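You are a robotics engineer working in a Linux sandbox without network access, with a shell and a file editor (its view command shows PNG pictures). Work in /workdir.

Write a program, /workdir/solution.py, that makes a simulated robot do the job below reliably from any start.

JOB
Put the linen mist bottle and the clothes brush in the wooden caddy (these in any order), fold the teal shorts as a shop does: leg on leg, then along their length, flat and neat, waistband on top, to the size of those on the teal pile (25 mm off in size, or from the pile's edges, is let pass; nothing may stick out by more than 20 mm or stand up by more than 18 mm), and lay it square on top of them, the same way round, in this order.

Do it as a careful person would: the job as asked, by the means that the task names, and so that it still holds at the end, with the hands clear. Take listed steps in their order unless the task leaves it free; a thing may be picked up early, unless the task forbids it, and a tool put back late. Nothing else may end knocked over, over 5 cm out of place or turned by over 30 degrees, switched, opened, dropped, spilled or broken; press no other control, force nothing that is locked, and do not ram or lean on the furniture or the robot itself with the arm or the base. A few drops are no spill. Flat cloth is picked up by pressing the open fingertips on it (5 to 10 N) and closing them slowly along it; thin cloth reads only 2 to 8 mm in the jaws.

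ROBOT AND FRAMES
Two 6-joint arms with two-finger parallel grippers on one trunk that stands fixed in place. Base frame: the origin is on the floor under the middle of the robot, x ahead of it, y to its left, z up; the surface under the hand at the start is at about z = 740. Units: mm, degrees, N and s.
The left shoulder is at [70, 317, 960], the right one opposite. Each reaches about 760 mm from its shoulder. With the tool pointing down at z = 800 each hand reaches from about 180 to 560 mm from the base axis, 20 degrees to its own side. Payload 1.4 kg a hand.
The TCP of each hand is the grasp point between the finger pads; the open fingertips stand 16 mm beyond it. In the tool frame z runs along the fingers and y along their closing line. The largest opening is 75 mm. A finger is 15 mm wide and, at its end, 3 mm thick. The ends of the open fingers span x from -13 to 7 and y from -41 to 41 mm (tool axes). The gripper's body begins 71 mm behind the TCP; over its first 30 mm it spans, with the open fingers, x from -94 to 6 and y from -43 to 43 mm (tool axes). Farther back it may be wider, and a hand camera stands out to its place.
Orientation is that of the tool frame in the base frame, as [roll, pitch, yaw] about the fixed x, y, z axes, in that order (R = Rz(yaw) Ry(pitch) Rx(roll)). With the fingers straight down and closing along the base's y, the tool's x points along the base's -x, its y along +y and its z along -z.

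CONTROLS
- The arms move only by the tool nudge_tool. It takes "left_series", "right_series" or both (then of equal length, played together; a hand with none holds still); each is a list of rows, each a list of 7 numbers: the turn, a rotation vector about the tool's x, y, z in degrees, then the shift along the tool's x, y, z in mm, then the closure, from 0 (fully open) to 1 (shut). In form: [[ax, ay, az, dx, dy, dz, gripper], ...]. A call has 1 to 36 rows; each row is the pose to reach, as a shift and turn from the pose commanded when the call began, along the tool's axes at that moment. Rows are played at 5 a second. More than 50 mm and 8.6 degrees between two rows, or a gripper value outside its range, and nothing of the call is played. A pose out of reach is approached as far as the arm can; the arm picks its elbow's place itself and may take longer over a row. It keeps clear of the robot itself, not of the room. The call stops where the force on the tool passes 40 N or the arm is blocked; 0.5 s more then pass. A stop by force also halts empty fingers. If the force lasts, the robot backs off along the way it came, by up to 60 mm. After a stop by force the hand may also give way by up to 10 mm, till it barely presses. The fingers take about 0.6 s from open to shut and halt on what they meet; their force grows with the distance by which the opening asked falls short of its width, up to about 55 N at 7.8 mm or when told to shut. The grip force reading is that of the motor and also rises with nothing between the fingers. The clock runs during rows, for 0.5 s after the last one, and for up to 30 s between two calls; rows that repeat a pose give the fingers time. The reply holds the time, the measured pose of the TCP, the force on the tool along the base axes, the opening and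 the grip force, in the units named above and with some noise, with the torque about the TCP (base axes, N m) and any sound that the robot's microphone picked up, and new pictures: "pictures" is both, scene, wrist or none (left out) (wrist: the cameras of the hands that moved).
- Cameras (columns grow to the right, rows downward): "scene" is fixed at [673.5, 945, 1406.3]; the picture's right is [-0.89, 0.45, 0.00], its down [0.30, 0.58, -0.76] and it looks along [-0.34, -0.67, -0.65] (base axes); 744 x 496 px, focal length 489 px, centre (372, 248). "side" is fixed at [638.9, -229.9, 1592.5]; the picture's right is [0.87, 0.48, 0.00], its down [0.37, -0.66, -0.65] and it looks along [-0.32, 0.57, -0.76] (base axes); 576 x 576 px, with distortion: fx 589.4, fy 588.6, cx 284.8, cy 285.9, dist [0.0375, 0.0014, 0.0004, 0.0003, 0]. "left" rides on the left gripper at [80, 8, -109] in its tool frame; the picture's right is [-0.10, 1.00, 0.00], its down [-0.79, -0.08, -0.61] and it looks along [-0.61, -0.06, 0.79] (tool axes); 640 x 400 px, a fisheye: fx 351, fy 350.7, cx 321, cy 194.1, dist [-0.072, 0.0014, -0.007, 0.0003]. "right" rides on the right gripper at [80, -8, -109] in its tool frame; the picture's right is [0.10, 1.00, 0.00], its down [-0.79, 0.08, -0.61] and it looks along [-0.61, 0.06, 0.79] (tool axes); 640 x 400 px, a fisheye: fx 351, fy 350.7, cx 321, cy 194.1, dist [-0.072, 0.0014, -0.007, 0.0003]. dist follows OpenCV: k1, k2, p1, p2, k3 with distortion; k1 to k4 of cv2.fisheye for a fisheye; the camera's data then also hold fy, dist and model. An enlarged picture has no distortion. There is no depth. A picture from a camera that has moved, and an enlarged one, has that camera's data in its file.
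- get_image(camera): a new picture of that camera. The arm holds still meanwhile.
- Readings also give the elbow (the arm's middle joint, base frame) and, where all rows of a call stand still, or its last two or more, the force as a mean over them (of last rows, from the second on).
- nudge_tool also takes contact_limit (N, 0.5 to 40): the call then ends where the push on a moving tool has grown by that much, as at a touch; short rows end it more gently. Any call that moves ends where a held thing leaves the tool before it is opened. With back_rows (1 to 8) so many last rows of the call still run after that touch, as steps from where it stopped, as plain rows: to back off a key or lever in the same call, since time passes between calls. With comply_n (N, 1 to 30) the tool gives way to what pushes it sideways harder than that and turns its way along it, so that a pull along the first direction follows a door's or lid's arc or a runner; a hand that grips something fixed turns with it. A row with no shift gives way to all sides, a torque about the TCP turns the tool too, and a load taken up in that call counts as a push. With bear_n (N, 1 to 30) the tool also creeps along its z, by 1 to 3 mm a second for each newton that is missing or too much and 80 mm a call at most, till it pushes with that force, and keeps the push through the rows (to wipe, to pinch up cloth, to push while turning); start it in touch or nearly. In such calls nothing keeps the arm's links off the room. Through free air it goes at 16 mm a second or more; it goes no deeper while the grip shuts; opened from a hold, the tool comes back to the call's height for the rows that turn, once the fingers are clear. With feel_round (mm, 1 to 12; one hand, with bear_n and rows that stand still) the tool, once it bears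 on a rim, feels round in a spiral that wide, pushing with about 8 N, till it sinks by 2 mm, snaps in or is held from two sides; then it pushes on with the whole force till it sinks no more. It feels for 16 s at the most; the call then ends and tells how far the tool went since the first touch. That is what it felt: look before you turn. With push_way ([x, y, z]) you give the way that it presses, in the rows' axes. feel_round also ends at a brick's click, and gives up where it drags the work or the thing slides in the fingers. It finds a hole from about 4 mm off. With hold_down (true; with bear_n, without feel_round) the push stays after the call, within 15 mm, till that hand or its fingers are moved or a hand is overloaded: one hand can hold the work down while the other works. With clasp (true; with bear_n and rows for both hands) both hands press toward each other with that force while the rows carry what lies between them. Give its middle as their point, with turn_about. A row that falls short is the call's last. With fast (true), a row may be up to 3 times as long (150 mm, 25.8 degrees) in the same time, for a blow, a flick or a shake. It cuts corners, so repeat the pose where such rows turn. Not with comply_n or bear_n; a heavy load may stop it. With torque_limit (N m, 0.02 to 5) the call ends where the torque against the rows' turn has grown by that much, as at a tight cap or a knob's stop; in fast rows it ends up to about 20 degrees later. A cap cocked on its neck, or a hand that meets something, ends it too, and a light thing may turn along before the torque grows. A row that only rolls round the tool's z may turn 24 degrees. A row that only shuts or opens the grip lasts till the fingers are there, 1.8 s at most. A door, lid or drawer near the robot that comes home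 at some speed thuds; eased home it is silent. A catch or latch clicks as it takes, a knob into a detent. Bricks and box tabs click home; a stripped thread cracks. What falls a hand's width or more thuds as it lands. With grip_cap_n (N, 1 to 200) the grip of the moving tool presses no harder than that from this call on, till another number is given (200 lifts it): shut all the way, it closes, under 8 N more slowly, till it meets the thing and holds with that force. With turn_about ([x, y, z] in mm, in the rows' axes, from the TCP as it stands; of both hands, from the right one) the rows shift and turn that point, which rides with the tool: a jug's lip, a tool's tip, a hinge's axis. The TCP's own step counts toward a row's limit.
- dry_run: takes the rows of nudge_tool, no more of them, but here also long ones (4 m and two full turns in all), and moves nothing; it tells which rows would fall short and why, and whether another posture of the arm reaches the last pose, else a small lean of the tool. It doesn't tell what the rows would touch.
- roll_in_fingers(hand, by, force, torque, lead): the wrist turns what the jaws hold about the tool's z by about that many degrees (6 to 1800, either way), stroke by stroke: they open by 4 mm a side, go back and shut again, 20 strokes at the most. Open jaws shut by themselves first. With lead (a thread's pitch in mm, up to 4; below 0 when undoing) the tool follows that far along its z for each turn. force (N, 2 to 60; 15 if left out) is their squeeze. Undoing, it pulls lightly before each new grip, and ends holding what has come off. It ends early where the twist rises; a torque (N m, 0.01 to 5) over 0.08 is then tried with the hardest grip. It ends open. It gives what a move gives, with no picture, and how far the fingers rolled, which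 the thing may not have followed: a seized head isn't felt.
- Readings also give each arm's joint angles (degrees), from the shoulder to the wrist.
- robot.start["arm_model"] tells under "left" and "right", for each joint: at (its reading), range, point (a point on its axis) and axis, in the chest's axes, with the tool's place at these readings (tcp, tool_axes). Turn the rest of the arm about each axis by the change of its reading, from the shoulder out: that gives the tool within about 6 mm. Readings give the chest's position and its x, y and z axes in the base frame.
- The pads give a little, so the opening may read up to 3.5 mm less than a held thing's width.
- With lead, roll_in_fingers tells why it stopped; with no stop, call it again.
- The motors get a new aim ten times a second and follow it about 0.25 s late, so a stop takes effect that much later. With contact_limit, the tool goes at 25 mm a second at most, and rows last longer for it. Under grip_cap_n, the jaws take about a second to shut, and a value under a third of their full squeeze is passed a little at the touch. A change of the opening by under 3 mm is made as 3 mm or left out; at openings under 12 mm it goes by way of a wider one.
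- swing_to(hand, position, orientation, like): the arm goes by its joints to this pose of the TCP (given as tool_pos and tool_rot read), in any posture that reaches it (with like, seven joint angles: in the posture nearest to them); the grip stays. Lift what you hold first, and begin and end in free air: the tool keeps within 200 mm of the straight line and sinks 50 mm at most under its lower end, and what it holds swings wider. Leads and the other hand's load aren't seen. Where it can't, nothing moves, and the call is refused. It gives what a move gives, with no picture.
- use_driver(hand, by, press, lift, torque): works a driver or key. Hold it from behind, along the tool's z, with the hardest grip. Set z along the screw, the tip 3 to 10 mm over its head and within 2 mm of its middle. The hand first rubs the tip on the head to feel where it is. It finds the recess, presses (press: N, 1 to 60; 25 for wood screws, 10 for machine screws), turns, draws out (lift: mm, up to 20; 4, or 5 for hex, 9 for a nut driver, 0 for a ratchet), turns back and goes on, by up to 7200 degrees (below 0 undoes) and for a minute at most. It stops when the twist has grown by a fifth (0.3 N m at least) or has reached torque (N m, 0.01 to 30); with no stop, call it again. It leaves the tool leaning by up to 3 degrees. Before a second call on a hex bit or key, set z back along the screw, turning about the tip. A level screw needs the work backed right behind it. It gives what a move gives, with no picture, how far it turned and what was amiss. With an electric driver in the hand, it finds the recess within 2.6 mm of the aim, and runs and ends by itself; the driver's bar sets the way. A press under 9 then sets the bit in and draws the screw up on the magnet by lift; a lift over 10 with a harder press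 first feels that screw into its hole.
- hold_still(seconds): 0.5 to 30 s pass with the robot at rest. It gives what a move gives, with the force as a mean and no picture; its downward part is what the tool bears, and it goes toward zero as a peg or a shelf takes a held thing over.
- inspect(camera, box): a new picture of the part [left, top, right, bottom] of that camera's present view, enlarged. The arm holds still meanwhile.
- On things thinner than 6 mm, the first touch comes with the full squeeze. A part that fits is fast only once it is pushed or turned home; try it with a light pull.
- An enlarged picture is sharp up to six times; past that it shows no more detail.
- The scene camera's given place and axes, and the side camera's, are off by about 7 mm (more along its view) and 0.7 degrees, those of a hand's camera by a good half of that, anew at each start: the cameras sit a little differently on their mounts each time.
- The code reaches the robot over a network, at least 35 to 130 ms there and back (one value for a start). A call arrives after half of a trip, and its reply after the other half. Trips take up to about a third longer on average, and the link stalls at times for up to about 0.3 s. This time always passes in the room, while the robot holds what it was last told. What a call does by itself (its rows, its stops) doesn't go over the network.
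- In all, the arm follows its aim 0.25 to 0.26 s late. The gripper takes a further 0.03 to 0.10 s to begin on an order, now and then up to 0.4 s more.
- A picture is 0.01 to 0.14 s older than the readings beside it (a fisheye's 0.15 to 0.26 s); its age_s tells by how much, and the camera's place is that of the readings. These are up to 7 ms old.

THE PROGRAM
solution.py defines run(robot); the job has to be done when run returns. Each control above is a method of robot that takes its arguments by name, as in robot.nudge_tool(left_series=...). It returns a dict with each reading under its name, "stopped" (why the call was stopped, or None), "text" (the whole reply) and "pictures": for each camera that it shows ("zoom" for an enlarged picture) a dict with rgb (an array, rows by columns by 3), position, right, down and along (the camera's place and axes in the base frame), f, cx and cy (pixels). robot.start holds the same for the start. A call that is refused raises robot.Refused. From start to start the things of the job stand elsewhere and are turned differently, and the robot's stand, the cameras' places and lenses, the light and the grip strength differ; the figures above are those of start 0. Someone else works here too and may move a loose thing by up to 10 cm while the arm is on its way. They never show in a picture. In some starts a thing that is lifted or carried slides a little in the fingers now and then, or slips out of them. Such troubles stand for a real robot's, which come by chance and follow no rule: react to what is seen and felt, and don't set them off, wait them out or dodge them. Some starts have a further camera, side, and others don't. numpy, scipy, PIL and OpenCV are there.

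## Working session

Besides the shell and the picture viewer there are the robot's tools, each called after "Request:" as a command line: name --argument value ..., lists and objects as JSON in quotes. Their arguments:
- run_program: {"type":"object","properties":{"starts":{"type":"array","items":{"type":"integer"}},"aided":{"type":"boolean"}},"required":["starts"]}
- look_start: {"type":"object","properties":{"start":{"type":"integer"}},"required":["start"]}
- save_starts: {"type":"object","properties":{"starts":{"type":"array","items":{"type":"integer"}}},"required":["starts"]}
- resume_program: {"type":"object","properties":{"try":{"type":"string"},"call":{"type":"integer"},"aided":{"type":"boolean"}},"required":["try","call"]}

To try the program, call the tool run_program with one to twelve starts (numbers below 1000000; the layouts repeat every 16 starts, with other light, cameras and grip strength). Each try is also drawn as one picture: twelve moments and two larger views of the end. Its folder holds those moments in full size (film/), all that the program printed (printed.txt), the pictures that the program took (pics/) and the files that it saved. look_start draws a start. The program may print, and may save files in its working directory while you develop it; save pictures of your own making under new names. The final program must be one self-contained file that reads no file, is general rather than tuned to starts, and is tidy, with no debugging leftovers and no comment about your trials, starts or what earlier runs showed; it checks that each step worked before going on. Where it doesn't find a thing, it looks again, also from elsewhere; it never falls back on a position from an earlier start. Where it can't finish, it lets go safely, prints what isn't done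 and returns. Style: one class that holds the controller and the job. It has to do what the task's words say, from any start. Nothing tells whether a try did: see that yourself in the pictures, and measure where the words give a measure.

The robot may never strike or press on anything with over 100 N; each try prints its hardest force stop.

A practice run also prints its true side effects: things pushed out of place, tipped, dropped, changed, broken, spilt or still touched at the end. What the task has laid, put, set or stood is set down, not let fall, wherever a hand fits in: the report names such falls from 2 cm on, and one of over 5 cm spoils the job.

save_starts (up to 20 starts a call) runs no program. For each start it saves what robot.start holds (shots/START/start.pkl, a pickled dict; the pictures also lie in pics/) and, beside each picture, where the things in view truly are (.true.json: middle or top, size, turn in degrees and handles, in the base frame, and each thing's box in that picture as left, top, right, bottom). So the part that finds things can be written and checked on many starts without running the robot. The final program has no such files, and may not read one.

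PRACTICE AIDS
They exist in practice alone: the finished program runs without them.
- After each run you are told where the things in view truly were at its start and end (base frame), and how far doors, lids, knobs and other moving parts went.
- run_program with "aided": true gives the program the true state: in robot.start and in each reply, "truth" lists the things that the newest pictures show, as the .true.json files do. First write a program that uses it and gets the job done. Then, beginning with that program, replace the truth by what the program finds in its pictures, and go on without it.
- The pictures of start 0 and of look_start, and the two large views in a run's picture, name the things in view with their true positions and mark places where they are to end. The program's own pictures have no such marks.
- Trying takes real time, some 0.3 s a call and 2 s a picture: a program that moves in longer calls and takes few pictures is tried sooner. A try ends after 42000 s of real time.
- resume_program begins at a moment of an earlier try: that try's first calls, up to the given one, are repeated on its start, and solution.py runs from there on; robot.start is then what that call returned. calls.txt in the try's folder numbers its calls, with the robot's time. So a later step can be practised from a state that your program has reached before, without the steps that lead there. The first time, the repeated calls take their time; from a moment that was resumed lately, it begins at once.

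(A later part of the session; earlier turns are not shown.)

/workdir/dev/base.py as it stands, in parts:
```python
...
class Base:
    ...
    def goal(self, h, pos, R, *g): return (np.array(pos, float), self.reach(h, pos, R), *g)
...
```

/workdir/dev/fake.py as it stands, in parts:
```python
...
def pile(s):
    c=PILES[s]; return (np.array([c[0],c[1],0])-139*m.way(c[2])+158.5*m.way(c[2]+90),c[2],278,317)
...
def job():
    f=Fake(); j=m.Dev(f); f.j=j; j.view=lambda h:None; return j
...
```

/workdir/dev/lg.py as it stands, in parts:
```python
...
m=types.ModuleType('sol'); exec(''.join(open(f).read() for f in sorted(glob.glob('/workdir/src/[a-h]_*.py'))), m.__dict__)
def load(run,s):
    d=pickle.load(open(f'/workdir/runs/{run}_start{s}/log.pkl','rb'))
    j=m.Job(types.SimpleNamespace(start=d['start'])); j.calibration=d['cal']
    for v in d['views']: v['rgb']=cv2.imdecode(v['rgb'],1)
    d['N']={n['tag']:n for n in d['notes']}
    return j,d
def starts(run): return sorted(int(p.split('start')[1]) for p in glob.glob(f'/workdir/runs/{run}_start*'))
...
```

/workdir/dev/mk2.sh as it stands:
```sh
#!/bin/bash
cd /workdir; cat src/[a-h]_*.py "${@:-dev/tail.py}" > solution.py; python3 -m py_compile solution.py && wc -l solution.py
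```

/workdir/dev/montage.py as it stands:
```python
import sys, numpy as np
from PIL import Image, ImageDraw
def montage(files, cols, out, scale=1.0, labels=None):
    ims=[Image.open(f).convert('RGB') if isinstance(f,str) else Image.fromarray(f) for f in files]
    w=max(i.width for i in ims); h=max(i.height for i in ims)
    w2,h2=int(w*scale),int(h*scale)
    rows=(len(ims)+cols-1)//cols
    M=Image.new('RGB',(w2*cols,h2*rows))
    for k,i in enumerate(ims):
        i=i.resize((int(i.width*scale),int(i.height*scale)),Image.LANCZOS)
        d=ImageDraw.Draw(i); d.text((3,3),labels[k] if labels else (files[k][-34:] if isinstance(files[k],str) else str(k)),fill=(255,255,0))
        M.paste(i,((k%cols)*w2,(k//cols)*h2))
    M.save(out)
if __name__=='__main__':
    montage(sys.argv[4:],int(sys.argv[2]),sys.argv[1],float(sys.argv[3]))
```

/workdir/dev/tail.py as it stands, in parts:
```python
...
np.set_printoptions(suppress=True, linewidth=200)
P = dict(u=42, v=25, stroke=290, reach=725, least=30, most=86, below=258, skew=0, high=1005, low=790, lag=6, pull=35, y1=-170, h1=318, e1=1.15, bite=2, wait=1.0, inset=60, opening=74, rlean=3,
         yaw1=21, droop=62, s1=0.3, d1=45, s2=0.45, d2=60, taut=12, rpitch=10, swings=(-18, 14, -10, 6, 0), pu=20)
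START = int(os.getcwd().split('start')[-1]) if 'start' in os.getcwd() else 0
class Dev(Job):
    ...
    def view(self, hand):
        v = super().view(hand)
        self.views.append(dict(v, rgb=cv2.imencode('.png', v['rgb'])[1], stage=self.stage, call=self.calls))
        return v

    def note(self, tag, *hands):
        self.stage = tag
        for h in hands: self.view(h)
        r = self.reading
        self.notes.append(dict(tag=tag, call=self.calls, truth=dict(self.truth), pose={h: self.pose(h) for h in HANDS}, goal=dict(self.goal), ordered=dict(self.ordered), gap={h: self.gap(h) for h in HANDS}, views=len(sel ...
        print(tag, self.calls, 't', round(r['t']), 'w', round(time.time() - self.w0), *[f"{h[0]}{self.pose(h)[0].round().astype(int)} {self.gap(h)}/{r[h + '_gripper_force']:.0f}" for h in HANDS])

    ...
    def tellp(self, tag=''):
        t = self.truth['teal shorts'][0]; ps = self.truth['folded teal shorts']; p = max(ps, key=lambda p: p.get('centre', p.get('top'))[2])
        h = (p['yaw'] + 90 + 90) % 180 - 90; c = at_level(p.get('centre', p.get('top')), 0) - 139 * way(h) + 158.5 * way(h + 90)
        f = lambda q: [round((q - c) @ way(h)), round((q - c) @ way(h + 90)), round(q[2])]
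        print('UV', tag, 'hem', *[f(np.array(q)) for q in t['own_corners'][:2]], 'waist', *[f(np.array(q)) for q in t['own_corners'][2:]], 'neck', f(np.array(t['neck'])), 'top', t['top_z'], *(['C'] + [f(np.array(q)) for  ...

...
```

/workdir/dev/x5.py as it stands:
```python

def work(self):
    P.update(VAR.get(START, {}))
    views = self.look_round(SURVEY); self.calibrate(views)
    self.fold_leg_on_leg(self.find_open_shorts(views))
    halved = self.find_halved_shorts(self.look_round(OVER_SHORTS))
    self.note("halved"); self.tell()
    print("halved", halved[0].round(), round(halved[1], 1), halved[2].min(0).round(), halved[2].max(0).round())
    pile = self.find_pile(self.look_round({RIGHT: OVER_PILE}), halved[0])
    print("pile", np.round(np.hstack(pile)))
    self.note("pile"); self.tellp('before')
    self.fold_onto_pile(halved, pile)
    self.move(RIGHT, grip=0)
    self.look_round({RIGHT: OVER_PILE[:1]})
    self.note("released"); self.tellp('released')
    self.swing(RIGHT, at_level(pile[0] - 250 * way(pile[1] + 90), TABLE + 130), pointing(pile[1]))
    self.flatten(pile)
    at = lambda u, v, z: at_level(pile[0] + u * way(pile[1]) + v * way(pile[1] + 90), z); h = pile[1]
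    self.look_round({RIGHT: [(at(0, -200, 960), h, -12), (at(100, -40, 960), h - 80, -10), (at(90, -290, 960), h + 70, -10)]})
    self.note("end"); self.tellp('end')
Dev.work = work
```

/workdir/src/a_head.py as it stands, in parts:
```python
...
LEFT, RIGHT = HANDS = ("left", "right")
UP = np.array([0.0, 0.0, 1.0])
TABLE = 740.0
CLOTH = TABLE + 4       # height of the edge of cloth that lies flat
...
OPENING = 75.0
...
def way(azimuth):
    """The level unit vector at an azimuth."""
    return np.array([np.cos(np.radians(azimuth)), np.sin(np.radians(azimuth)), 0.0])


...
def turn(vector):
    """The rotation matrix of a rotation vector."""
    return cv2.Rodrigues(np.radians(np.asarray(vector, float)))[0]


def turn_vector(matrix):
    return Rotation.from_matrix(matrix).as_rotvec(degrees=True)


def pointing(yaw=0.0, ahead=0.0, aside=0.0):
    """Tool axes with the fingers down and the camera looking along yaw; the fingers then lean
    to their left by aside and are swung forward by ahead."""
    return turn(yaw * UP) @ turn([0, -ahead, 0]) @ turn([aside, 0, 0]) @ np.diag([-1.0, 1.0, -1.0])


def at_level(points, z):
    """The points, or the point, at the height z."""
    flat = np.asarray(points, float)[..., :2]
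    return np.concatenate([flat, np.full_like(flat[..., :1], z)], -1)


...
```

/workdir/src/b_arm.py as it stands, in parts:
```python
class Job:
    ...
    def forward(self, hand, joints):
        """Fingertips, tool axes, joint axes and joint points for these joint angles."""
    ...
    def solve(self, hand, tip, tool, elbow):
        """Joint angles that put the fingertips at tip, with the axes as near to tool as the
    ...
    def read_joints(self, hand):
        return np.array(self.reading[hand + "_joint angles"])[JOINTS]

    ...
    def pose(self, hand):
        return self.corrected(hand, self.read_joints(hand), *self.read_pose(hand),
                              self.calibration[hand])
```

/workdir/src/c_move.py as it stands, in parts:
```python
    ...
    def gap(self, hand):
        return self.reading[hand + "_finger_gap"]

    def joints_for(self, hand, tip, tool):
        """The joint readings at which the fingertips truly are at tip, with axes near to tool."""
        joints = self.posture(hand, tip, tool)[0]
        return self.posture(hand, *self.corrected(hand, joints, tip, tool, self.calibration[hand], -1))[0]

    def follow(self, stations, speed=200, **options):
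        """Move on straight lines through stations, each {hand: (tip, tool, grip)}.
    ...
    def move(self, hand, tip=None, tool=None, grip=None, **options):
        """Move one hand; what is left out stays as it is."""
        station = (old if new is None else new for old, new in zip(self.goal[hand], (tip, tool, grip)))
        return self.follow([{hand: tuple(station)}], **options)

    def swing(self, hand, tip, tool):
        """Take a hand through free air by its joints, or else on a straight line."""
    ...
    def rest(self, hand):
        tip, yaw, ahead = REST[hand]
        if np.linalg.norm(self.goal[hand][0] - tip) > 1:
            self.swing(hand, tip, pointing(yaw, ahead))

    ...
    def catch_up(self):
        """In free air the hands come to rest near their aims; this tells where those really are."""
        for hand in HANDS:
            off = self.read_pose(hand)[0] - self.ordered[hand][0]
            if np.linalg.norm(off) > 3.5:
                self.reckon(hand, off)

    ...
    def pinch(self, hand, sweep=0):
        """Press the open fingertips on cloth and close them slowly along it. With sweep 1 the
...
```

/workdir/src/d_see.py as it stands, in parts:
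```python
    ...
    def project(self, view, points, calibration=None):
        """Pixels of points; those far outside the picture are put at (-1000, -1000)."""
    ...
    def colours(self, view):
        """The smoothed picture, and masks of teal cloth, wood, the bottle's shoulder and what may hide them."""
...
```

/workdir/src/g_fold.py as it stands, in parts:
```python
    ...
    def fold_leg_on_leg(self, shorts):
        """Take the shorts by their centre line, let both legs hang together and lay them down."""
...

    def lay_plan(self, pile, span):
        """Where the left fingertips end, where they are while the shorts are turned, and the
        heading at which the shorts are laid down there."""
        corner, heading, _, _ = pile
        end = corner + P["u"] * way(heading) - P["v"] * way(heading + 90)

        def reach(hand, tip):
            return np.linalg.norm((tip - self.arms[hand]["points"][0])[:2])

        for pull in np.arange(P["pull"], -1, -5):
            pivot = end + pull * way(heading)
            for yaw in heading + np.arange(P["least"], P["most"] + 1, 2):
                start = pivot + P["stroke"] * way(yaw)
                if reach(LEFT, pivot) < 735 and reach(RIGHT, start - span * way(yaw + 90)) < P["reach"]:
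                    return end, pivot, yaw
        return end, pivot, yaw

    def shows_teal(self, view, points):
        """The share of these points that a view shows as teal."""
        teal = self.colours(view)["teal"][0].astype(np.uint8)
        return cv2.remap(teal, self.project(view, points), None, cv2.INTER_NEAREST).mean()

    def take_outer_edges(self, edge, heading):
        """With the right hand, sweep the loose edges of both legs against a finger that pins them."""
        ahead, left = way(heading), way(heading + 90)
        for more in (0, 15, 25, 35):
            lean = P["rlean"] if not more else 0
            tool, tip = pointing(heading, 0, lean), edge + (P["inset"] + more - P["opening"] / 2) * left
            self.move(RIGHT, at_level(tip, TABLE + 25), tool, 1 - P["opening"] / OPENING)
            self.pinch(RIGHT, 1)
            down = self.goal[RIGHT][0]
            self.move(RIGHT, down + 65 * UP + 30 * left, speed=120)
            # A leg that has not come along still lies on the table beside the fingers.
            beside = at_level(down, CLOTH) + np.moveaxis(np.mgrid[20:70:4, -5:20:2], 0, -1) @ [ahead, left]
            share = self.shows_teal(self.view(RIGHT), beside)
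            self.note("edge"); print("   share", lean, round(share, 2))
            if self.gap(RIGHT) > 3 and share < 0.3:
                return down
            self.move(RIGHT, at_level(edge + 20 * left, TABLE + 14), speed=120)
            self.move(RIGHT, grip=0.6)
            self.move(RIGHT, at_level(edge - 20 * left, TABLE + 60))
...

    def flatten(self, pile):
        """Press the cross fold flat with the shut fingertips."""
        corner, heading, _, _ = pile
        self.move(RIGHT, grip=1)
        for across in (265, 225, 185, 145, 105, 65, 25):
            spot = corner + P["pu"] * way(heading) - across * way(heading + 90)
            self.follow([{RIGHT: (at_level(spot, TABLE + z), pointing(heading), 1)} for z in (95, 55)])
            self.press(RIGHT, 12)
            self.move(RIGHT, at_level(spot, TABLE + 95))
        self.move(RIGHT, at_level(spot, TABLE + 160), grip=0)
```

View /workdir/dev/m2.png

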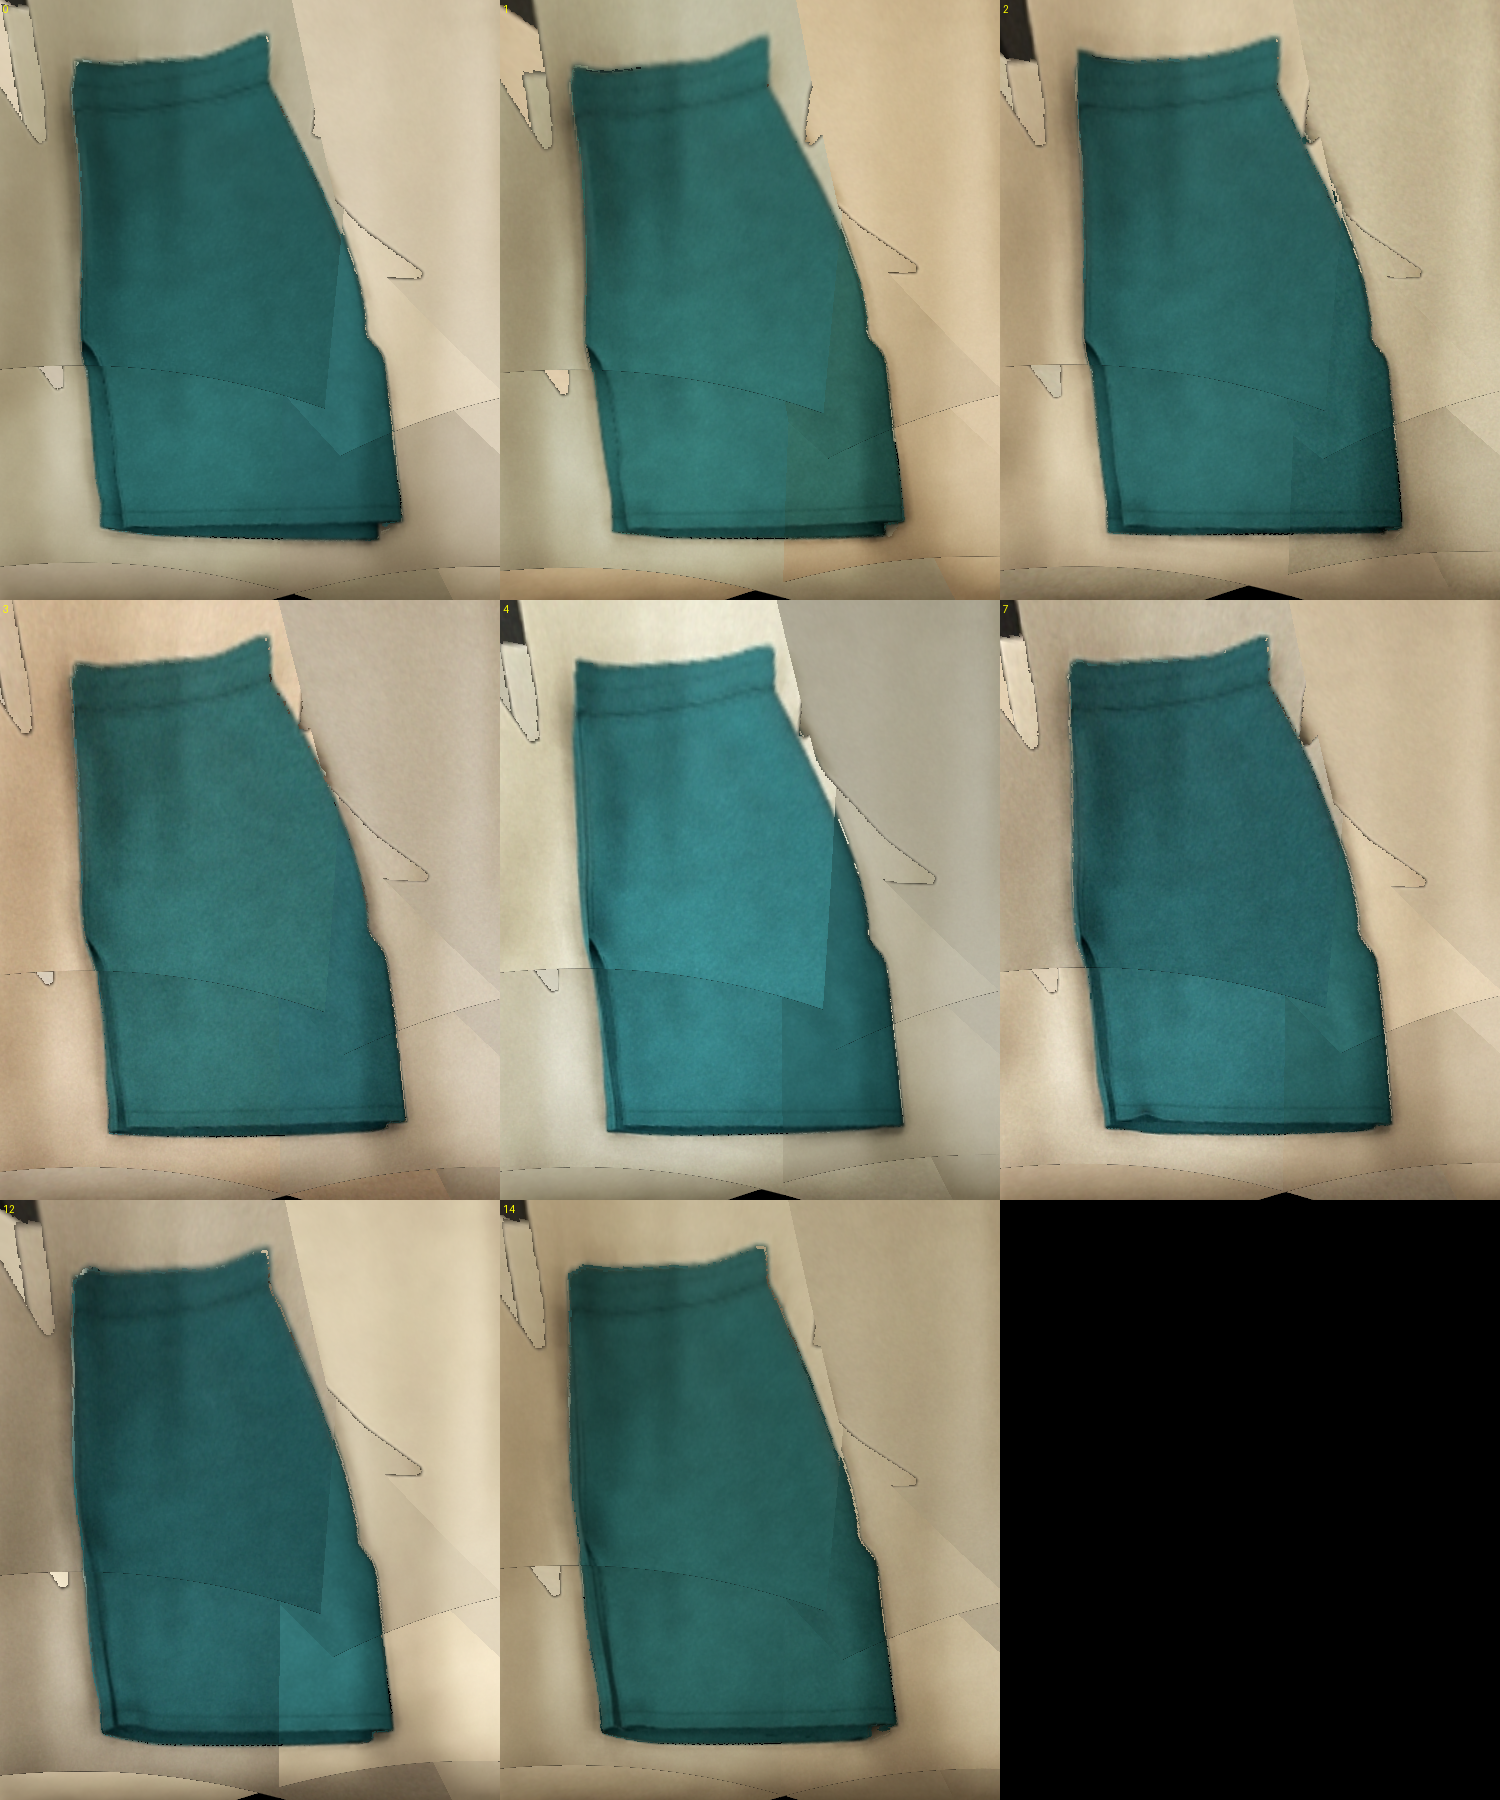

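View /workdir/dev/m1.png

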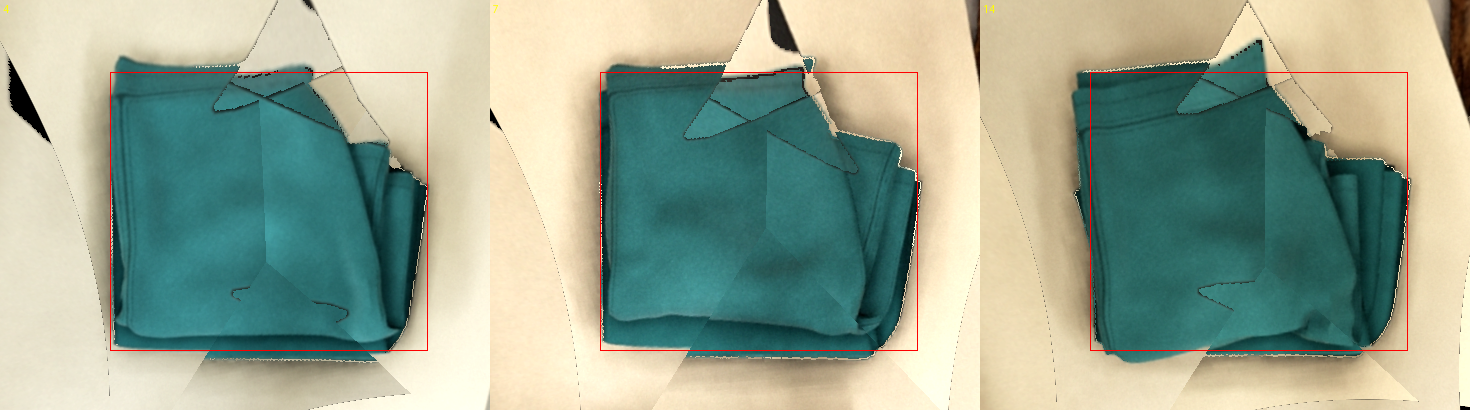

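```bash
cd /workdir
cat dev/e10.py | head -60; cat runs/012_start4/printed.txt | cut -c1-220 | head -40; cat dev/x7.py
```

```text
def run(robot):
    j = Base(robot); out = []
    def shot(h, p, R):
        j.swing(h, p, j.reach(h, p, R)); q = j.r[h+'_joint angles']; pic = j.pic(h); out.append((h, q, j.pose(h), pic))
    j.swing(R_, [300, -400, 950], orient(0))
    for p, R in [([330, 300, 950], orient(0)), ([420, 200, 900], orient(0)), ([480, 250, 950], orient(-90, 0)), ([450, 100, 950], orient(-60, 10)), ([350, 100, 900], orient(-30, 0)), ([350, 0, 950], orient(-100, 20, -45)), ([400, 300, 900], orient(80, 0)), ([550, 150, 880], orient(0, 25)), ([500, 0, 900], orient(-90, 30, -30)), ([300, 250, 850], orient(-90, 25)), ([450, 350, 1000], orient(-90, 0))]: shot(L, p, R)
    j.swing(L, [250, 500, 950], orient(0))
    for p, R in [([330, -200, 950], orient(0)), ([420, -50, 900], orient(0)), ([480, -200, 950], orient(90, 0)), ([450, 50, 950], orient(60, 10)), ([330, 80, 900], orient(0, 0)), ([330, 80, 900], orient(90, 0)), ([400, -100, 900], orient(-60, 0)), ([550, -50, 880], orient(0, 25)), ([500, 50, 900], orient(90, 30, 30)), ([300, -150, 850], orient(90, 25)), ([400, -250, 1000], orient(90, 0))]: shot(R_, p, R)
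    pickle.dump((out, robot.start['arm_model']), open('cal.pkl', 'wb'))
bear 88.4 l [408 254 757] e[ 0 -1  3] Fz 10.7 gap 50.2 gf 0.2
close 90.4 l [408 237 756] e[-2  1  2] Fz 6.1 gap 11.0 gf 14.4
shut 96.0 l [408 236 756] e[-3 -1  3] Fz 8.5 gap 4.9 gf 17.0
bear 98.4 r [440 -14 761] e[-1  1  3] Fz 10.5 gap 50.5 gf 0.0
close 100.4 r [436   1 758] e[-2 -4  0] Fz 8.6 gap 10.3 gf 11.4
shut 102.0 r [434   6 759] e[-4  1  2] Fz 8.5 gap 1.9 gf 58.1
wall 241 t 102.0
lift 103.6 l [412 236 826] e[ 1  0 -4] Fz -3.0 gap 4.2 gf 13.1
lift 103.6 r [438   4 823] e[ 0 -1 -7] Fz -0.9 gap 1.9 gf 58.0
lift 106.2 l [ 508  250 1049] e[-1  2 -1] Fz -7.1 gap 4.2 gf 12.9
lift 106.2 r [ 537   16 1050] e[0 0 0] Fz -4.6 gap 1.9 gf 58.5
SHORT left  row 9 (row 9: the arm would meet the robot's body; short by 14.0 mm and 1.0 degrees)
SHORT left  row 1 (row 1: the arm would meet the robot's body; short by 19.0 mm and 0.0 degrees)
lay 111.4 l [312 223 796] e[0 0 0] Fz -2.7 gap 4.2 gf 12.5
lay 111.4 r [319 -10 781] e[0 0 0] Fz -0.2 gap 1.9 gf 57.4
SHORT left  row 1 (row 1: the arm would meet the robot's body; short by 19.0 mm and 0.0 degrees)
SHORT left  row 1 (row 1: the arm would meet the robot's body; short by 21.0 mm and 0.0 degrees)
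SHORT left  row 1 (row 1: the arm would meet the robot's body; short by 19.0 mm and 0.0 degrees)
{'own_corners': [[442.0, 210.0, 741.0], [469.0, -27.0, 741.0], [606.0, 94.0, 751.0], [565.0, 193.0, 741.0]], 'neck': [560.0, 277.0, 761.0], 'top_z': 821.0, 'lies_open': 0.34}
wall 431 t 117.4

RESUME.update({2: ('045', 'pile'), 4: ('045', 'pile'), 1: ('045', 'pile')})
def work(self):
    n = self.N['halved']['views']
    corner, heading, cloth = self.find_halved_shorts(self.old[n - 5:n])
    ahead, left = way(heading), way(heading + 90); below = 268
    width = np.percentile(cloth[np.abs(cloth[:, 0] - below) < 6, 1], 99)
    opening, inset, lean = 70, 55, 6
    tip = corner - below * ahead - (width - inset + opening / 2) * left; tool = pointing(heading, 0, lean)
    self.swing(RIGHT, at_level(tip, TABLE + 80), tool)
    self.move(RIGHT, at_level(tip, TABLE + 25), grip=1 - opening / 75)
    self.press(RIGHT, 8); tip, tool, first = self.goal[RIGHT]
    self.note('pressed', RIGHT)
    for w in (56, 44, 32, 22, 12):
        grip = 1 - w / 75
        self.follow([{RIGHT: (tip + left * 37.5 * (g - first), tool, g)} for g in (grip - .08, grip)])
        self.note(f'w{w}', RIGHT); print(self.reading['right_contact_force'])
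    self.move(RIGHT, grip=1); self.note('shut', RIGHT)
    self.move(RIGHT, self.goal[RIGHT][0] + 60 * UP + 25 * left, speed=100); self.note('lift', RIGHT)
Dev.work = work
```

```bash
cd /workdir/dev; cat > t14.py <<'E'
from lg import *
run=sys.argv[1]
for s in starts(run):
    j,d=load(run,s)
    for n in d['notes']:
        if n['tag']=='edge':
            for c,r in d['trail']:
                if c==n['call']-4 or c==n['call']-6:
                    j.reading=r; tip,tool=j.pose('right'); q=j.read_joints('right')
                    print(s,c,tip.round(),'z',tool[:,2].round(2),'yz',np.degrees(tool[2,1]).round(1),q.round(),r['right_finger_gap'],r['right_contact_force'])
            break
j,d=load(run,3); print({n['tag']:n['call'] for n in d['notes']})
for h,p,t in [('right',(465,55,748),m.pointing(-87)),('right',(465,55,748),m.pointing(-87,-15)),('right',(465,55,748),m.pointing(-87,-25)),('left',(465,275,748),m.pointing(-87,0)),('left',(465,275,748),m.pointing(-87,20))]:
    q=j.joints_for(h,np.array(p,float),t); T=j.forward(h,q)[1]; print(h,q.round(),m.turn_vector(t.T@T).round(1))
E
python3 t14.py 050
```

```text
0 97 [477.  38. 764.] z [ 0.12  0.12 -0.99] yz 6.6 [36. 72. 37. 59. 87. 30.] 74.9 [10.2, 7.4, -2.6]
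0 99 [477.  69. 743.] z [ 0.17  0.16 -0.97] yz 9.0 [39. 74. 36. 54. 87. 33.] 11.2 [-9.4, -8.8, 7.0]
1 97 [472.  58. 767.] z [ 0.19  0.16 -0.97] yz 8.5 [38. 72. 36. 60. 91. 35.] 41.6 [0.0, 0.4, 0.3]
1 99 [472.  71. 745.] z [ 0.21  0.17 -0.96] yz 9.2 [39. 74. 37. 54. 91. 36.] 10.1 [8.0, 3.2, 7.1]
2 97 [479.  47. 768.] z [ 0.21  0.16 -0.96] yz 9.1 [36. 71. 37. 59. 90. 35.] 54.2 [-11.7, -7.9, -0.3]
2 99 [481.  67. 746.] z [ 0.24  0.18 -0.95] yz 10.4 [38. 74. 36. 55. 91. 37.] 11.8 [-8.5, -10.0, 6.4]
3 97 [473.  57. 768.] z [ 0.14  0.12 -0.98] yz 6.4 [40. 71. 35. 58. 92. 37.] 41.6 [6.9, 4.9, -0.8]
3 99 [473.  68. 744.] z [ 0.16  0.12 -0.98] yz 6.8 [41. 74. 35. 54. 92. 38.] 10.9 [5.0, 0.4, 9.7]
4 97 [473.  37. 765.] z [ 0.14  0.13 -0.98] yz 7.4 [36. 70. 39. 59. 87. 30.] 74.9 [4.0, 2.6, 0.6]
4 99 [472.  66. 744.] z [ 0.18  0.17 -0.97] yz 9.5 [38. 73. 39. 53. 87. 33.] 12.2 [1.0, -0.3, 1.9]
7 97 [472.  46. 768.] z [ 0.13  0.13 -0.98] yz 7.5 [37. 71. 38. 59. 88. 36.] 75.0 [-0.1, -0.2, 2.9]
7 99 [471.  76. 745.] z [ 0.16  0.17 -0.97] yz 10.1 [39. 74. 37. 54. 88. 39.] 11.4 [-7.1, -8.5, 5.0]
12 97 [458.  67. 767.] z [ 0.17  0.14 -0.98] yz 8.1 [40. 72. 36. 60. 92. 39.] 41.9 [-10.6, -8.2, 1.8]
12 99 [459.  81. 745.] z [ 0.19  0.16 -0.97] yz 9.5 [41. 74. 37. 55. 92. 40.] 12.5 [6.7, 4.6, 8.4]
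14 97 [467.  57. 766.] z [ 0.14  0.14 -0.98] yz 8.1 [38. 72. 35. 61. 90. 44.] 54.3 [-4.2, -2.2, 1.9]
14 99 [468.  78. 746.] z [ 0.16  0.18 -0.97] yz 10.6 [39. 74. 36. 55. 89. 46.] 11.1 [8.8, 3.8, 7.6]
{'crotch': 45, 'seam': 50, 'waist': 58, 'hang': 61, 'laid': 62, 'halved': 81, 'pile': 90, 'edge': 133}
right [ 37.  67.  49.  59.  87. 111.] [ -3.1   4.5 -13.2]
right [ 33.  61.  66.  43.  75. 111.] [ -1.8   2.7 -10.7]
right [ 31.  59.  74.  33.  67. 111.] [-1.1  1.8 -9.7]
left [ 10.  47.  89.  45.  91. -78.] [1.5 1.  0.5]
left [  1.  45.  93.  42.  71. -86.] [ 1.5  0.6 -0.1]
```

```bash
cd /workdir
python3 - <<'E'
import re
s=open('src/g_fold.py').read()
a=s.index('    def lay_plan'); b=s.index('    def flatten')
new='''    def lay_plan(self, pile, span):
        """Where the left fingertips end, where they are while the shorts are turned, and the
        heading at which the shorts are laid down there."""
        corner, heading, _, _ = pile
        end = corner + P["u"] * way(heading) - P["v"] * way(heading + 90)

        def reach(hand, tip):
            return np.linalg.norm((tip - self.arms[hand]["points"][0])[:2])

        pivot = end + P["pull"] * way(heading)
        for yaw in heading + np.arange(P["least"], P["most"] + 1, 2):
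            start = pivot + P["stroke"] * way(yaw)
            if reach(RIGHT, start - span * way(yaw + 90)) < P["reach"]:
                break
        return end, pivot, yaw

    def shows_teal(self, view, points):
        """The share of these points that a view shows as teal."""
        teal = self.colours(view)["teal"][0].astype(np.uint8)
        return cv2.remap(teal, self.project(view, points), None, cv2.INTER_NEAREST).mean()

    def take_outer_edges(self, edge, heading):
        """With the right hand, sweep the loose edges of both legs against a finger that pins them."""
        ahead, left = way(heading), way(heading + 90)
        for more in (0, 10):
            tool, tip = pointing(heading, 26, P["rlean"]), edge + (P["inset"] + more - P["opening"] / 2) * left
            self.move(RIGHT, at_level(tip, TABLE + 25), tool, 1 - P["opening"] / OPENING)
            self.pinch(RIGHT, 1)
            down = self.goal[RIGHT][0]
            self.move(RIGHT, down + 65 * UP + 30 * left, speed=120)
            # A leg that has not come along still lies on the table beside the fingers.
            beside = at_level(down, CLOTH) + np.moveaxis(np.mgrid[20:70:4, -5:20:2], 0, -1) @ [ahead, left]
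            share = self.shows_teal(self.view(RIGHT), beside)
            self.note("edge"); print("   share", round(share, 2))
            if self.gap(RIGHT) > 3 and share < 0.3:
                return down
            self.move(RIGHT, at_level(edge + 20 * left, TABLE + 14), speed=120)
            self.move(RIGHT, grip=0.6)
            self.move(RIGHT, at_level(edge - 20 * left, TABLE + 60))
        raise RuntimeError("the outer edges of the shorts could not be picked up")

    def pleat(self, hand, tip, tool, least):
        for opening in (P["opening"], 74, 74):
            self.move(hand, at_level(tip, TABLE + 28), tool, 1 - opening / OPENING)
            self.pinch(hand)
            self.note("pleat", hand)
            if self.gap(hand) > least:
                return self.pose(hand)[0]
            self.move(hand, grip=0.3)
            self.move(hand, at_level(tip, TABLE + 40))
        return self.pose(hand)[0]

    def fold_onto_pile(self, halved, pile):
        """Take the shorts by both ends of the cross fold, let the halves hang together, lay them
        down aslant over the pile's corner with the waistband on top, and turn them square."""
        corner, heading, cloth = halved
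        ahead, left = way(heading), way(heading + 90)
        below = P["below"]
        width = np.percentile(cloth[np.abs(cloth[:, 0] - below - P["skew"]) < 6, 1], 99)
        fold, edge = corner - below * ahead - 7 * left, corner - (below + P["skew"]) * ahead - width * left
        if P["along"]:
            self.swing(RIGHT, at_level(edge + P["inset"] * left, TABLE + 80), pointing(heading - 80, -25))
            self.swing(LEFT, at_level(fold - 15 * left, TABLE + 80), pointing(heading - 90, 40))
            self.pleat(LEFT, fold - 15 * left, pointing(heading - 90, 40), 3)
            tip = self.pose(LEFT)[0]
            span = np.linalg.norm((tip - self.pleat(RIGHT, edge + P["inset"] * left, pointing(heading - 80, -25), 6))[:2])
        else:
            self.swing(RIGHT, at_level(edge, TABLE + 80), pointing(heading, 26))
            self.swing(LEFT, at_level(fold, TABLE + 80), pointing(heading, 0, -10))
            self.move(LEFT, at_level(fold, TABLE + 25), grip=0.33)
            self.pinch(LEFT, -1)
            tip = self.pose(LEFT)[0]
            span = np.linalg.norm((tip - self.take_outer_edges(edge, heading))[:2])

        def held(tip, yaw, z, share=1, taut=P["taut"]):
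            tip = at_level(tip, z)
            if P["along"]:
                roll = turn(-P["roll"] * share * way(yaw + 90))
                tools = roll @ pointing(yaw - 90, 40), roll @ pointing(yaw - 80 - 10 * share, -25 + 25 * share)
            else:
                tools = pointing(yaw, 0, -35 - 15 * min(1, 2 * share)), pointing(yaw, P["rpitch"], 17)
            return {LEFT: (tip, tools[0], 1), RIGHT: (tip - (span + taut) * way(yaw + 90), tools[1], 1)}

        self.follow([held(tip, heading, TABLE + 80, 0, 0)], speed=150)
        self.catch_up()
        self.note("lifted", RIGHT)
        end, stop, yaw = self.lay_plan(pile, span + P["taut"])
        start, high, low = stop + P["stroke"] * way(yaw), P["high"], P["low"]
        print("plan", end.round(), round(pile[1], 1), round(yaw), stop.round(), "span", round(span), "width", round(width))
        self.follow([held(tip + 70 * ahead - 60 * left, heading, TABLE + 240, 0.5), held(start, yaw, high)])
        self.reading = self.robot.hold_still(seconds=P["wait"])
        self.note("hang2", RIGHT); self.tellp("hang2")
        self.follow([held(start + share * (stop - start), yaw, np.interp(share, [0, P["s2"], 1], [high, high - P["d2"], low]))
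                     for share in np.linspace(0, 1, 15)[1:]], speed=230)
        self.note("laid2", RIGHT); self.tellp("laid2")
        last = pile[1] - P["lag"]
        self.follow([held(stop, between_, low - 2) for between_ in np.linspace(yaw, last, int((yaw - last) / 3.2) + 2)[1:]])
        self.note("swung", RIGHT); self.tellp("swung")
        self.follow([held(end, pile[1], low - 2)], speed=100)
        self.note("turned", RIGHT); self.tellp("turned")
        ahead, left = way(pile[1]), way(pile[1] + 90)
        self.follow([{hand: (*self.goal[hand][:2], 0.7) for hand in HANDS}])
        ways = {LEFT: (55 * left + 15 * UP, 115 * left + 95 * UP), RIGHT: (30 * UP - 40 * left, 110 * UP - 40 * left)}
        if P["along"]:
            ways = {LEFT: (35 * UP - 25 * ahead + 25 * left, 110 * UP - 25 * ahead + 100 * left),
                    RIGHT: (40 * UP - 28 * ahead, 110 * UP - 40 * ahead)}
        self.follow([{hand: (self.goal[hand][0] + ways[hand][step], self.goal[hand][1], 0.7) for hand in HANDS}
                     for step in (0, 1)], speed=120)
        self.move(LEFT, grip=0)
        self.rest(LEFT)

'''
open('src/g_fold.py','w').write(s[:a]+new+s[b:])
t=open('dev/tail.py').read()
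t=t.replace("pu=20)","pu=20, along=False, roll=30)").replace("pull=35","pull=12").replace("inset=60, opening=74, rlean=3","inset=50, opening=62, rlean=4").replace("rpitch=10","rpitch=26").replace("u=42","u=32")
t=t.replace("""*[f"{h[0]}{self.pose(h)[0].round().astype(int)} {self.gap(h)}/{r[h + '_gripper_force']:.0f}" for h in HANDS])""","""*[f"{h[0]}{self.pose(h)[0].round().astype(int)} {self.gap(h)}/{r[h + '_gripper_force']:.0f} e{turn_vector(self.goal[h][1].T @ self.pose(h)[1]).round().astype(int)}" for h in HANDS])""")
open('dev/tail.py','w').write(t)
E
cat > dev/var.py <<'E'

X = dict(along=True, u=22, v=22, taut=6, inset=50, opening=60)
VAR = {0: {}, 1: X, 2: dict(X, opening=74), 3: dict(inset=42, opening=54), 4: dict(X, opening=48), 7: {}, 12: dict(inset=42, opening=54), 14: X}
E
cat dev/fake.py
```

```text
import pickle, types, time, sys, numpy as np
from scipy.spatial.transform import Rotation as Rot
m=types.ModuleType('sol'); exec(open('/workdir/solution.py').read(), m.__dict__)
PILES={0:(556,-411,-10),1:(463,-418,10),2:(405,-412,6),3:(581,-428,7),4:(560,-382,14),5:(497,-414,-9),9:(457,-409,12),13:(528,-407,4),14:(564,-398,-18)}
def pile(s):
    c=PILES[s]; return (np.array([c[0],c[1],0])-139*m.way(c[2])+158.5*m.way(c[2]+90),c[2],278,317)
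class Fake:
    Refused=KeyError
    def __init__(s):
        s.start=pickle.load(open('/workdir/shots/4/start.pkl','rb')); s.r=dict(s.start); s.r['stopped']=None; s.rows=[]; s.j=None
    def put(s,h,p,R):
        s.r[h+'_tool_pos']=p; s.r[h+'_tool_rot']=Rot.from_matrix(R).as_euler('xyz',degrees=True)
        s.r[h+'_joint angles']=np.insert(s.j.solve(h,p+16*R[:,2],R,15)[0],2,0)
    def swing_to(s,hand,position,orientation,like): s.put(hand,np.array(position),Rot.from_euler('xyz',orientation,degrees=True).as_matrix()); s.r['t']+=1.5; return dict(s.r)
    def nudge_tool(s,**k):
        for h in m.HANDS:
            if h+'_series' in k:
                a=np.array([[0]*7]+k[h+'_series']); assert len(a)<=37
                assert np.linalg.norm(np.diff(a[:,3:6],axis=0),axis=1).max()<=50,a
                Rs=Rot.from_rotvec(a[:,:3],degrees=True); assert np.degrees((Rs[:-1].inv()*Rs[1:]).magnitude()).max()<8.6
                R=Rot.from_euler('xyz',s.r[h+'_tool_rot'],degrees=True).as_matrix()
                s.put(h,s.r[h+'_tool_pos']+R@a[-1,3:6],R@Rs[-1].as_matrix()); s.r[h+'_finger_gap']=75*(1-a[-1,6]); n=len(a)-1
        s.r['t']+=.5+n/5
        return dict(s.r)
def job():
    f=Fake(); j=m.Dev(f); f.j=j; j.view=lambda h:None; return j
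if __name__=='__main__':
    j=job(); A=np.array; t=time.process_time()
    j.fold_leg_on_leg((0,A([216,100,0.]),A([404,100,0.]),A([690,100,0.]),0))
    cloth=A([[a,b] for a in range(0,480,2) for b in range(0,274,2)])
    for s in (2,14):
        j.fold_onto_pile((A([730,266,0.]),0,cloth),pile(s))
    j.flatten(pile(14)); print(time.process_time()-t)
```

```bash
cd /workdir; dev/mk2.sh dev/tail.py dev/var.py dev/x5.py; cat > dev/t15.py <<'E'
from fake import *
A=np.array
j=job(); j.tellp=lambda *a:None; j.shows_teal=lambda *a:0; j.gap=lambda h:max(7,j.reading[h+'_finger_gap'])
j.fold_leg_on_leg((0,A([216,100,0.]),A([404,100,0.]),A([690,100,0.]),0))
cloth=A([[a,b] for a in range(0,480,2) for b in range(0,282,2)])
for X in ({},m.X):
  m.P.update(X)
  for s in (2,14):
    j.fold_onto_pile((A([728,310,0.]),3,cloth),pile(s))
E
cd dev; python3 t15.py | cut -c1-150
```

```text
1064 solution.py
crotch 7 t 10 w 0 l[425 100 756] 7/0 e[0 0 0] r[293  38 846] 74.9/0 e[0 0 0]
seam 10 t 13 w 0 l[454 100 826] 7/0 e[0 0 0] r[293 102 766] 7/0 e[0 0 0]
waist 16 t 23 w 0 l[669 100 766] 7/0 e[0 0 0] r[293 102 766] 7/0 e[0 0 0]Traceback (most recent call last):
  File "/workdir/dev/t15.py", line 4, in <module>
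    j.fold_leg_on_leg((0,A([216,100,0.]),A([404,100,0.]),A([690,100,0.]),0))
    ~~~~~~~~~~~~~~~~~^^^^^^^^^^^^^^^^^^^^^^^^^^^^^^^^^^^^^^^^^^^^^^^^^^^^^^^
  File "<string>", line 800, in fold_leg_on_leg
  File "<string>", line 974, in call
TypeError: 'NoneType' object is not callable
```

```bash
cd /workdir/dev; sed -i 's/^    def nudge_tool(s,\*\*k):/    def hold_still(s,seconds): s.r["t"]+=seconds; return dict(s.r)\n&/' fake.py; python3 t15.py | cut -c1-150 | tail -n +4
```

```text
hang 19 t 28 w 0 l[634 -22 999] 7/0 e[ 2 -1  0] r[ 250 -170 1055] 7/0 e[ -4 -16   0]
laid 20 t 32 w 1 l[702 293 763] 7/0 e[0 0 0] r[290 235 756] 7/0 e[-15 -10   3]
edge 33 t 50 w 1 l[472 271 765] 7/0 e[0 0 0] r[480  93 830] 7/0 e[0 0 0]
   share 0
lifted 34 t 52 w 1 l[472 271 823] 7/0 e[0 0 0] r[482  63 823] 7/0 e[0 0 0]
plan [ 285. -290.    0.] 6 36 [ 297. -289.    0.] span 208 width 278
hang2 36 t 56 w 1 l[ 531 -119 1008] 7/0 e[0 0 0] r[ 660 -297 1008] 7/0 e[ 18 -24  -3]
laid2 37 t 59 w 1 l[ 297 -289  793] 7/0 e[0 0 0] r[ 426 -467  793] 7/0 e[0 0 0]
swung 38 t 62 w 1 l[ 296 -289  791] 7/0 e[0 0 0] r[ 297 -509  791] 7/0 e[0 0 0]
turned 39 t 63 w 1 l[ 285 -290  791] 7/0 e[0 0 0] r[ 308 -509  791] 7/0 e[0 0 0]
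edge 54 t 84 w 2 l[472 271 765] 7/0 e[0 0 0] r[480  93 830] 7/0 e[0 0 0]
   share 0
lifted 55 t 85 w 2 l[472 271 823] 7/0 e[0 0 0] r[482  63 823] 7/0 e[0 0 0]
plan [ 503. -238.    0.] -18 68 [ 515. -242.    0.] span 208 width 278
hang2 57 t 92 w 2 l[ 623   27 1008] 7/0 e[0 0 0] r[ 816  -60 1005] 7/0 e[ 74 -50 -22]
laid2 58 t 95 w 2 l[ 515 -242  793] 7/0 e[0 0 0] r[ 719 -324  793] 7/0 e[ 39 -11  -7]
swung 59 t 101 w 3 l[ 515 -242  791] 7/0 e[  7 -33   0] r[ 425 -443  791] 7/0 e[0 0 0]
turned 60 t 102 w 3 l[ 503 -238  791] 7/0 e[  7 -25  -1] r[ 435 -447  791] 7/0 e[0 0 0]
pleat 70 t 116 w 3 l[471 275 768] 7/0 e[0 0 0] r[482  69 820] 22.500000000000004/0 e[0 0 0]
pleat 74 t 122 w 3 l[471 275 768] 7/0 e[0 0 0] r[482  69 768] 7/0 e[0 0 0]
lifted 75 t 123 w 3 l[471 275 823] 7/0 e[0 0 0] r[482  69 823] 7/0 e[0 0 0]
plan [ 274. -288.    0.] 6 36 [ 286. -287.    0.] span 206 width 278
hang2 77 t 128 w 3 l[ 521 -117 1008] 7/0 e[-1 -2  0] r[ 645 -288 1008] 7/0 e[-10  -8   2]
laid2 78 t 131 w 4 l[ 286 -287  793] 7/0 e[ 1 -3  0] r[ 411 -459  793] 7/0 e[0 0 0]
swung 79 t 134 w 4 l[ 286 -287  791] 7/0 e[0 0 0] r[ 286 -499  791] 7/0 e[0 0 0]
turned 80 t 135 w 4 l[ 274 -288  791] 7/0 e[0 0 0] r[ 296 -499  791] 7/0 e[0 0 0]
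pleat 90 t 149 w 4 l[471 275 768] 7/0 e[0 0 0] r[482  69 820] 22.500000000000004/0 e[0 0 0]
pleat 94 t 155 w 4 l[471 275 768] 7/0 e[0 0 0] r[482  69 768] 7/0 e[0 0 0]
lifted 95 t 156 w 4 l[471 275 823] 7/0 e[0 0 0] r[482  69 823] 7/0 e[0 0 0]
plan [ 495. -232.    0.] -18 68 [ 506. -236.    0.] span 206 width 278
hang2 97 t 162 w 4 l[ 615   33 1008] 7/0 e[ 0 -7  0] r[ 790  -52 1008] 7/0 e[-27 -61  11]
laid2 98 t 166 w 5 l[ 506 -235  793] 7/0 e[ 11 -22  -3] r[ 703 -315  793] 7/0 e[ -7 -27   1]
swung 99 t 172 w 5 l[ 506 -236  791] 7/0 e[-3 -1  0] r[ 420 -429  791] 7/0 e[0 0 0]
turned 100 t 173 w 5 l[ 495 -232  791] 7/0 e[0 0 0] r[ 429 -434  791] 7/0 e[0 0 0]
```

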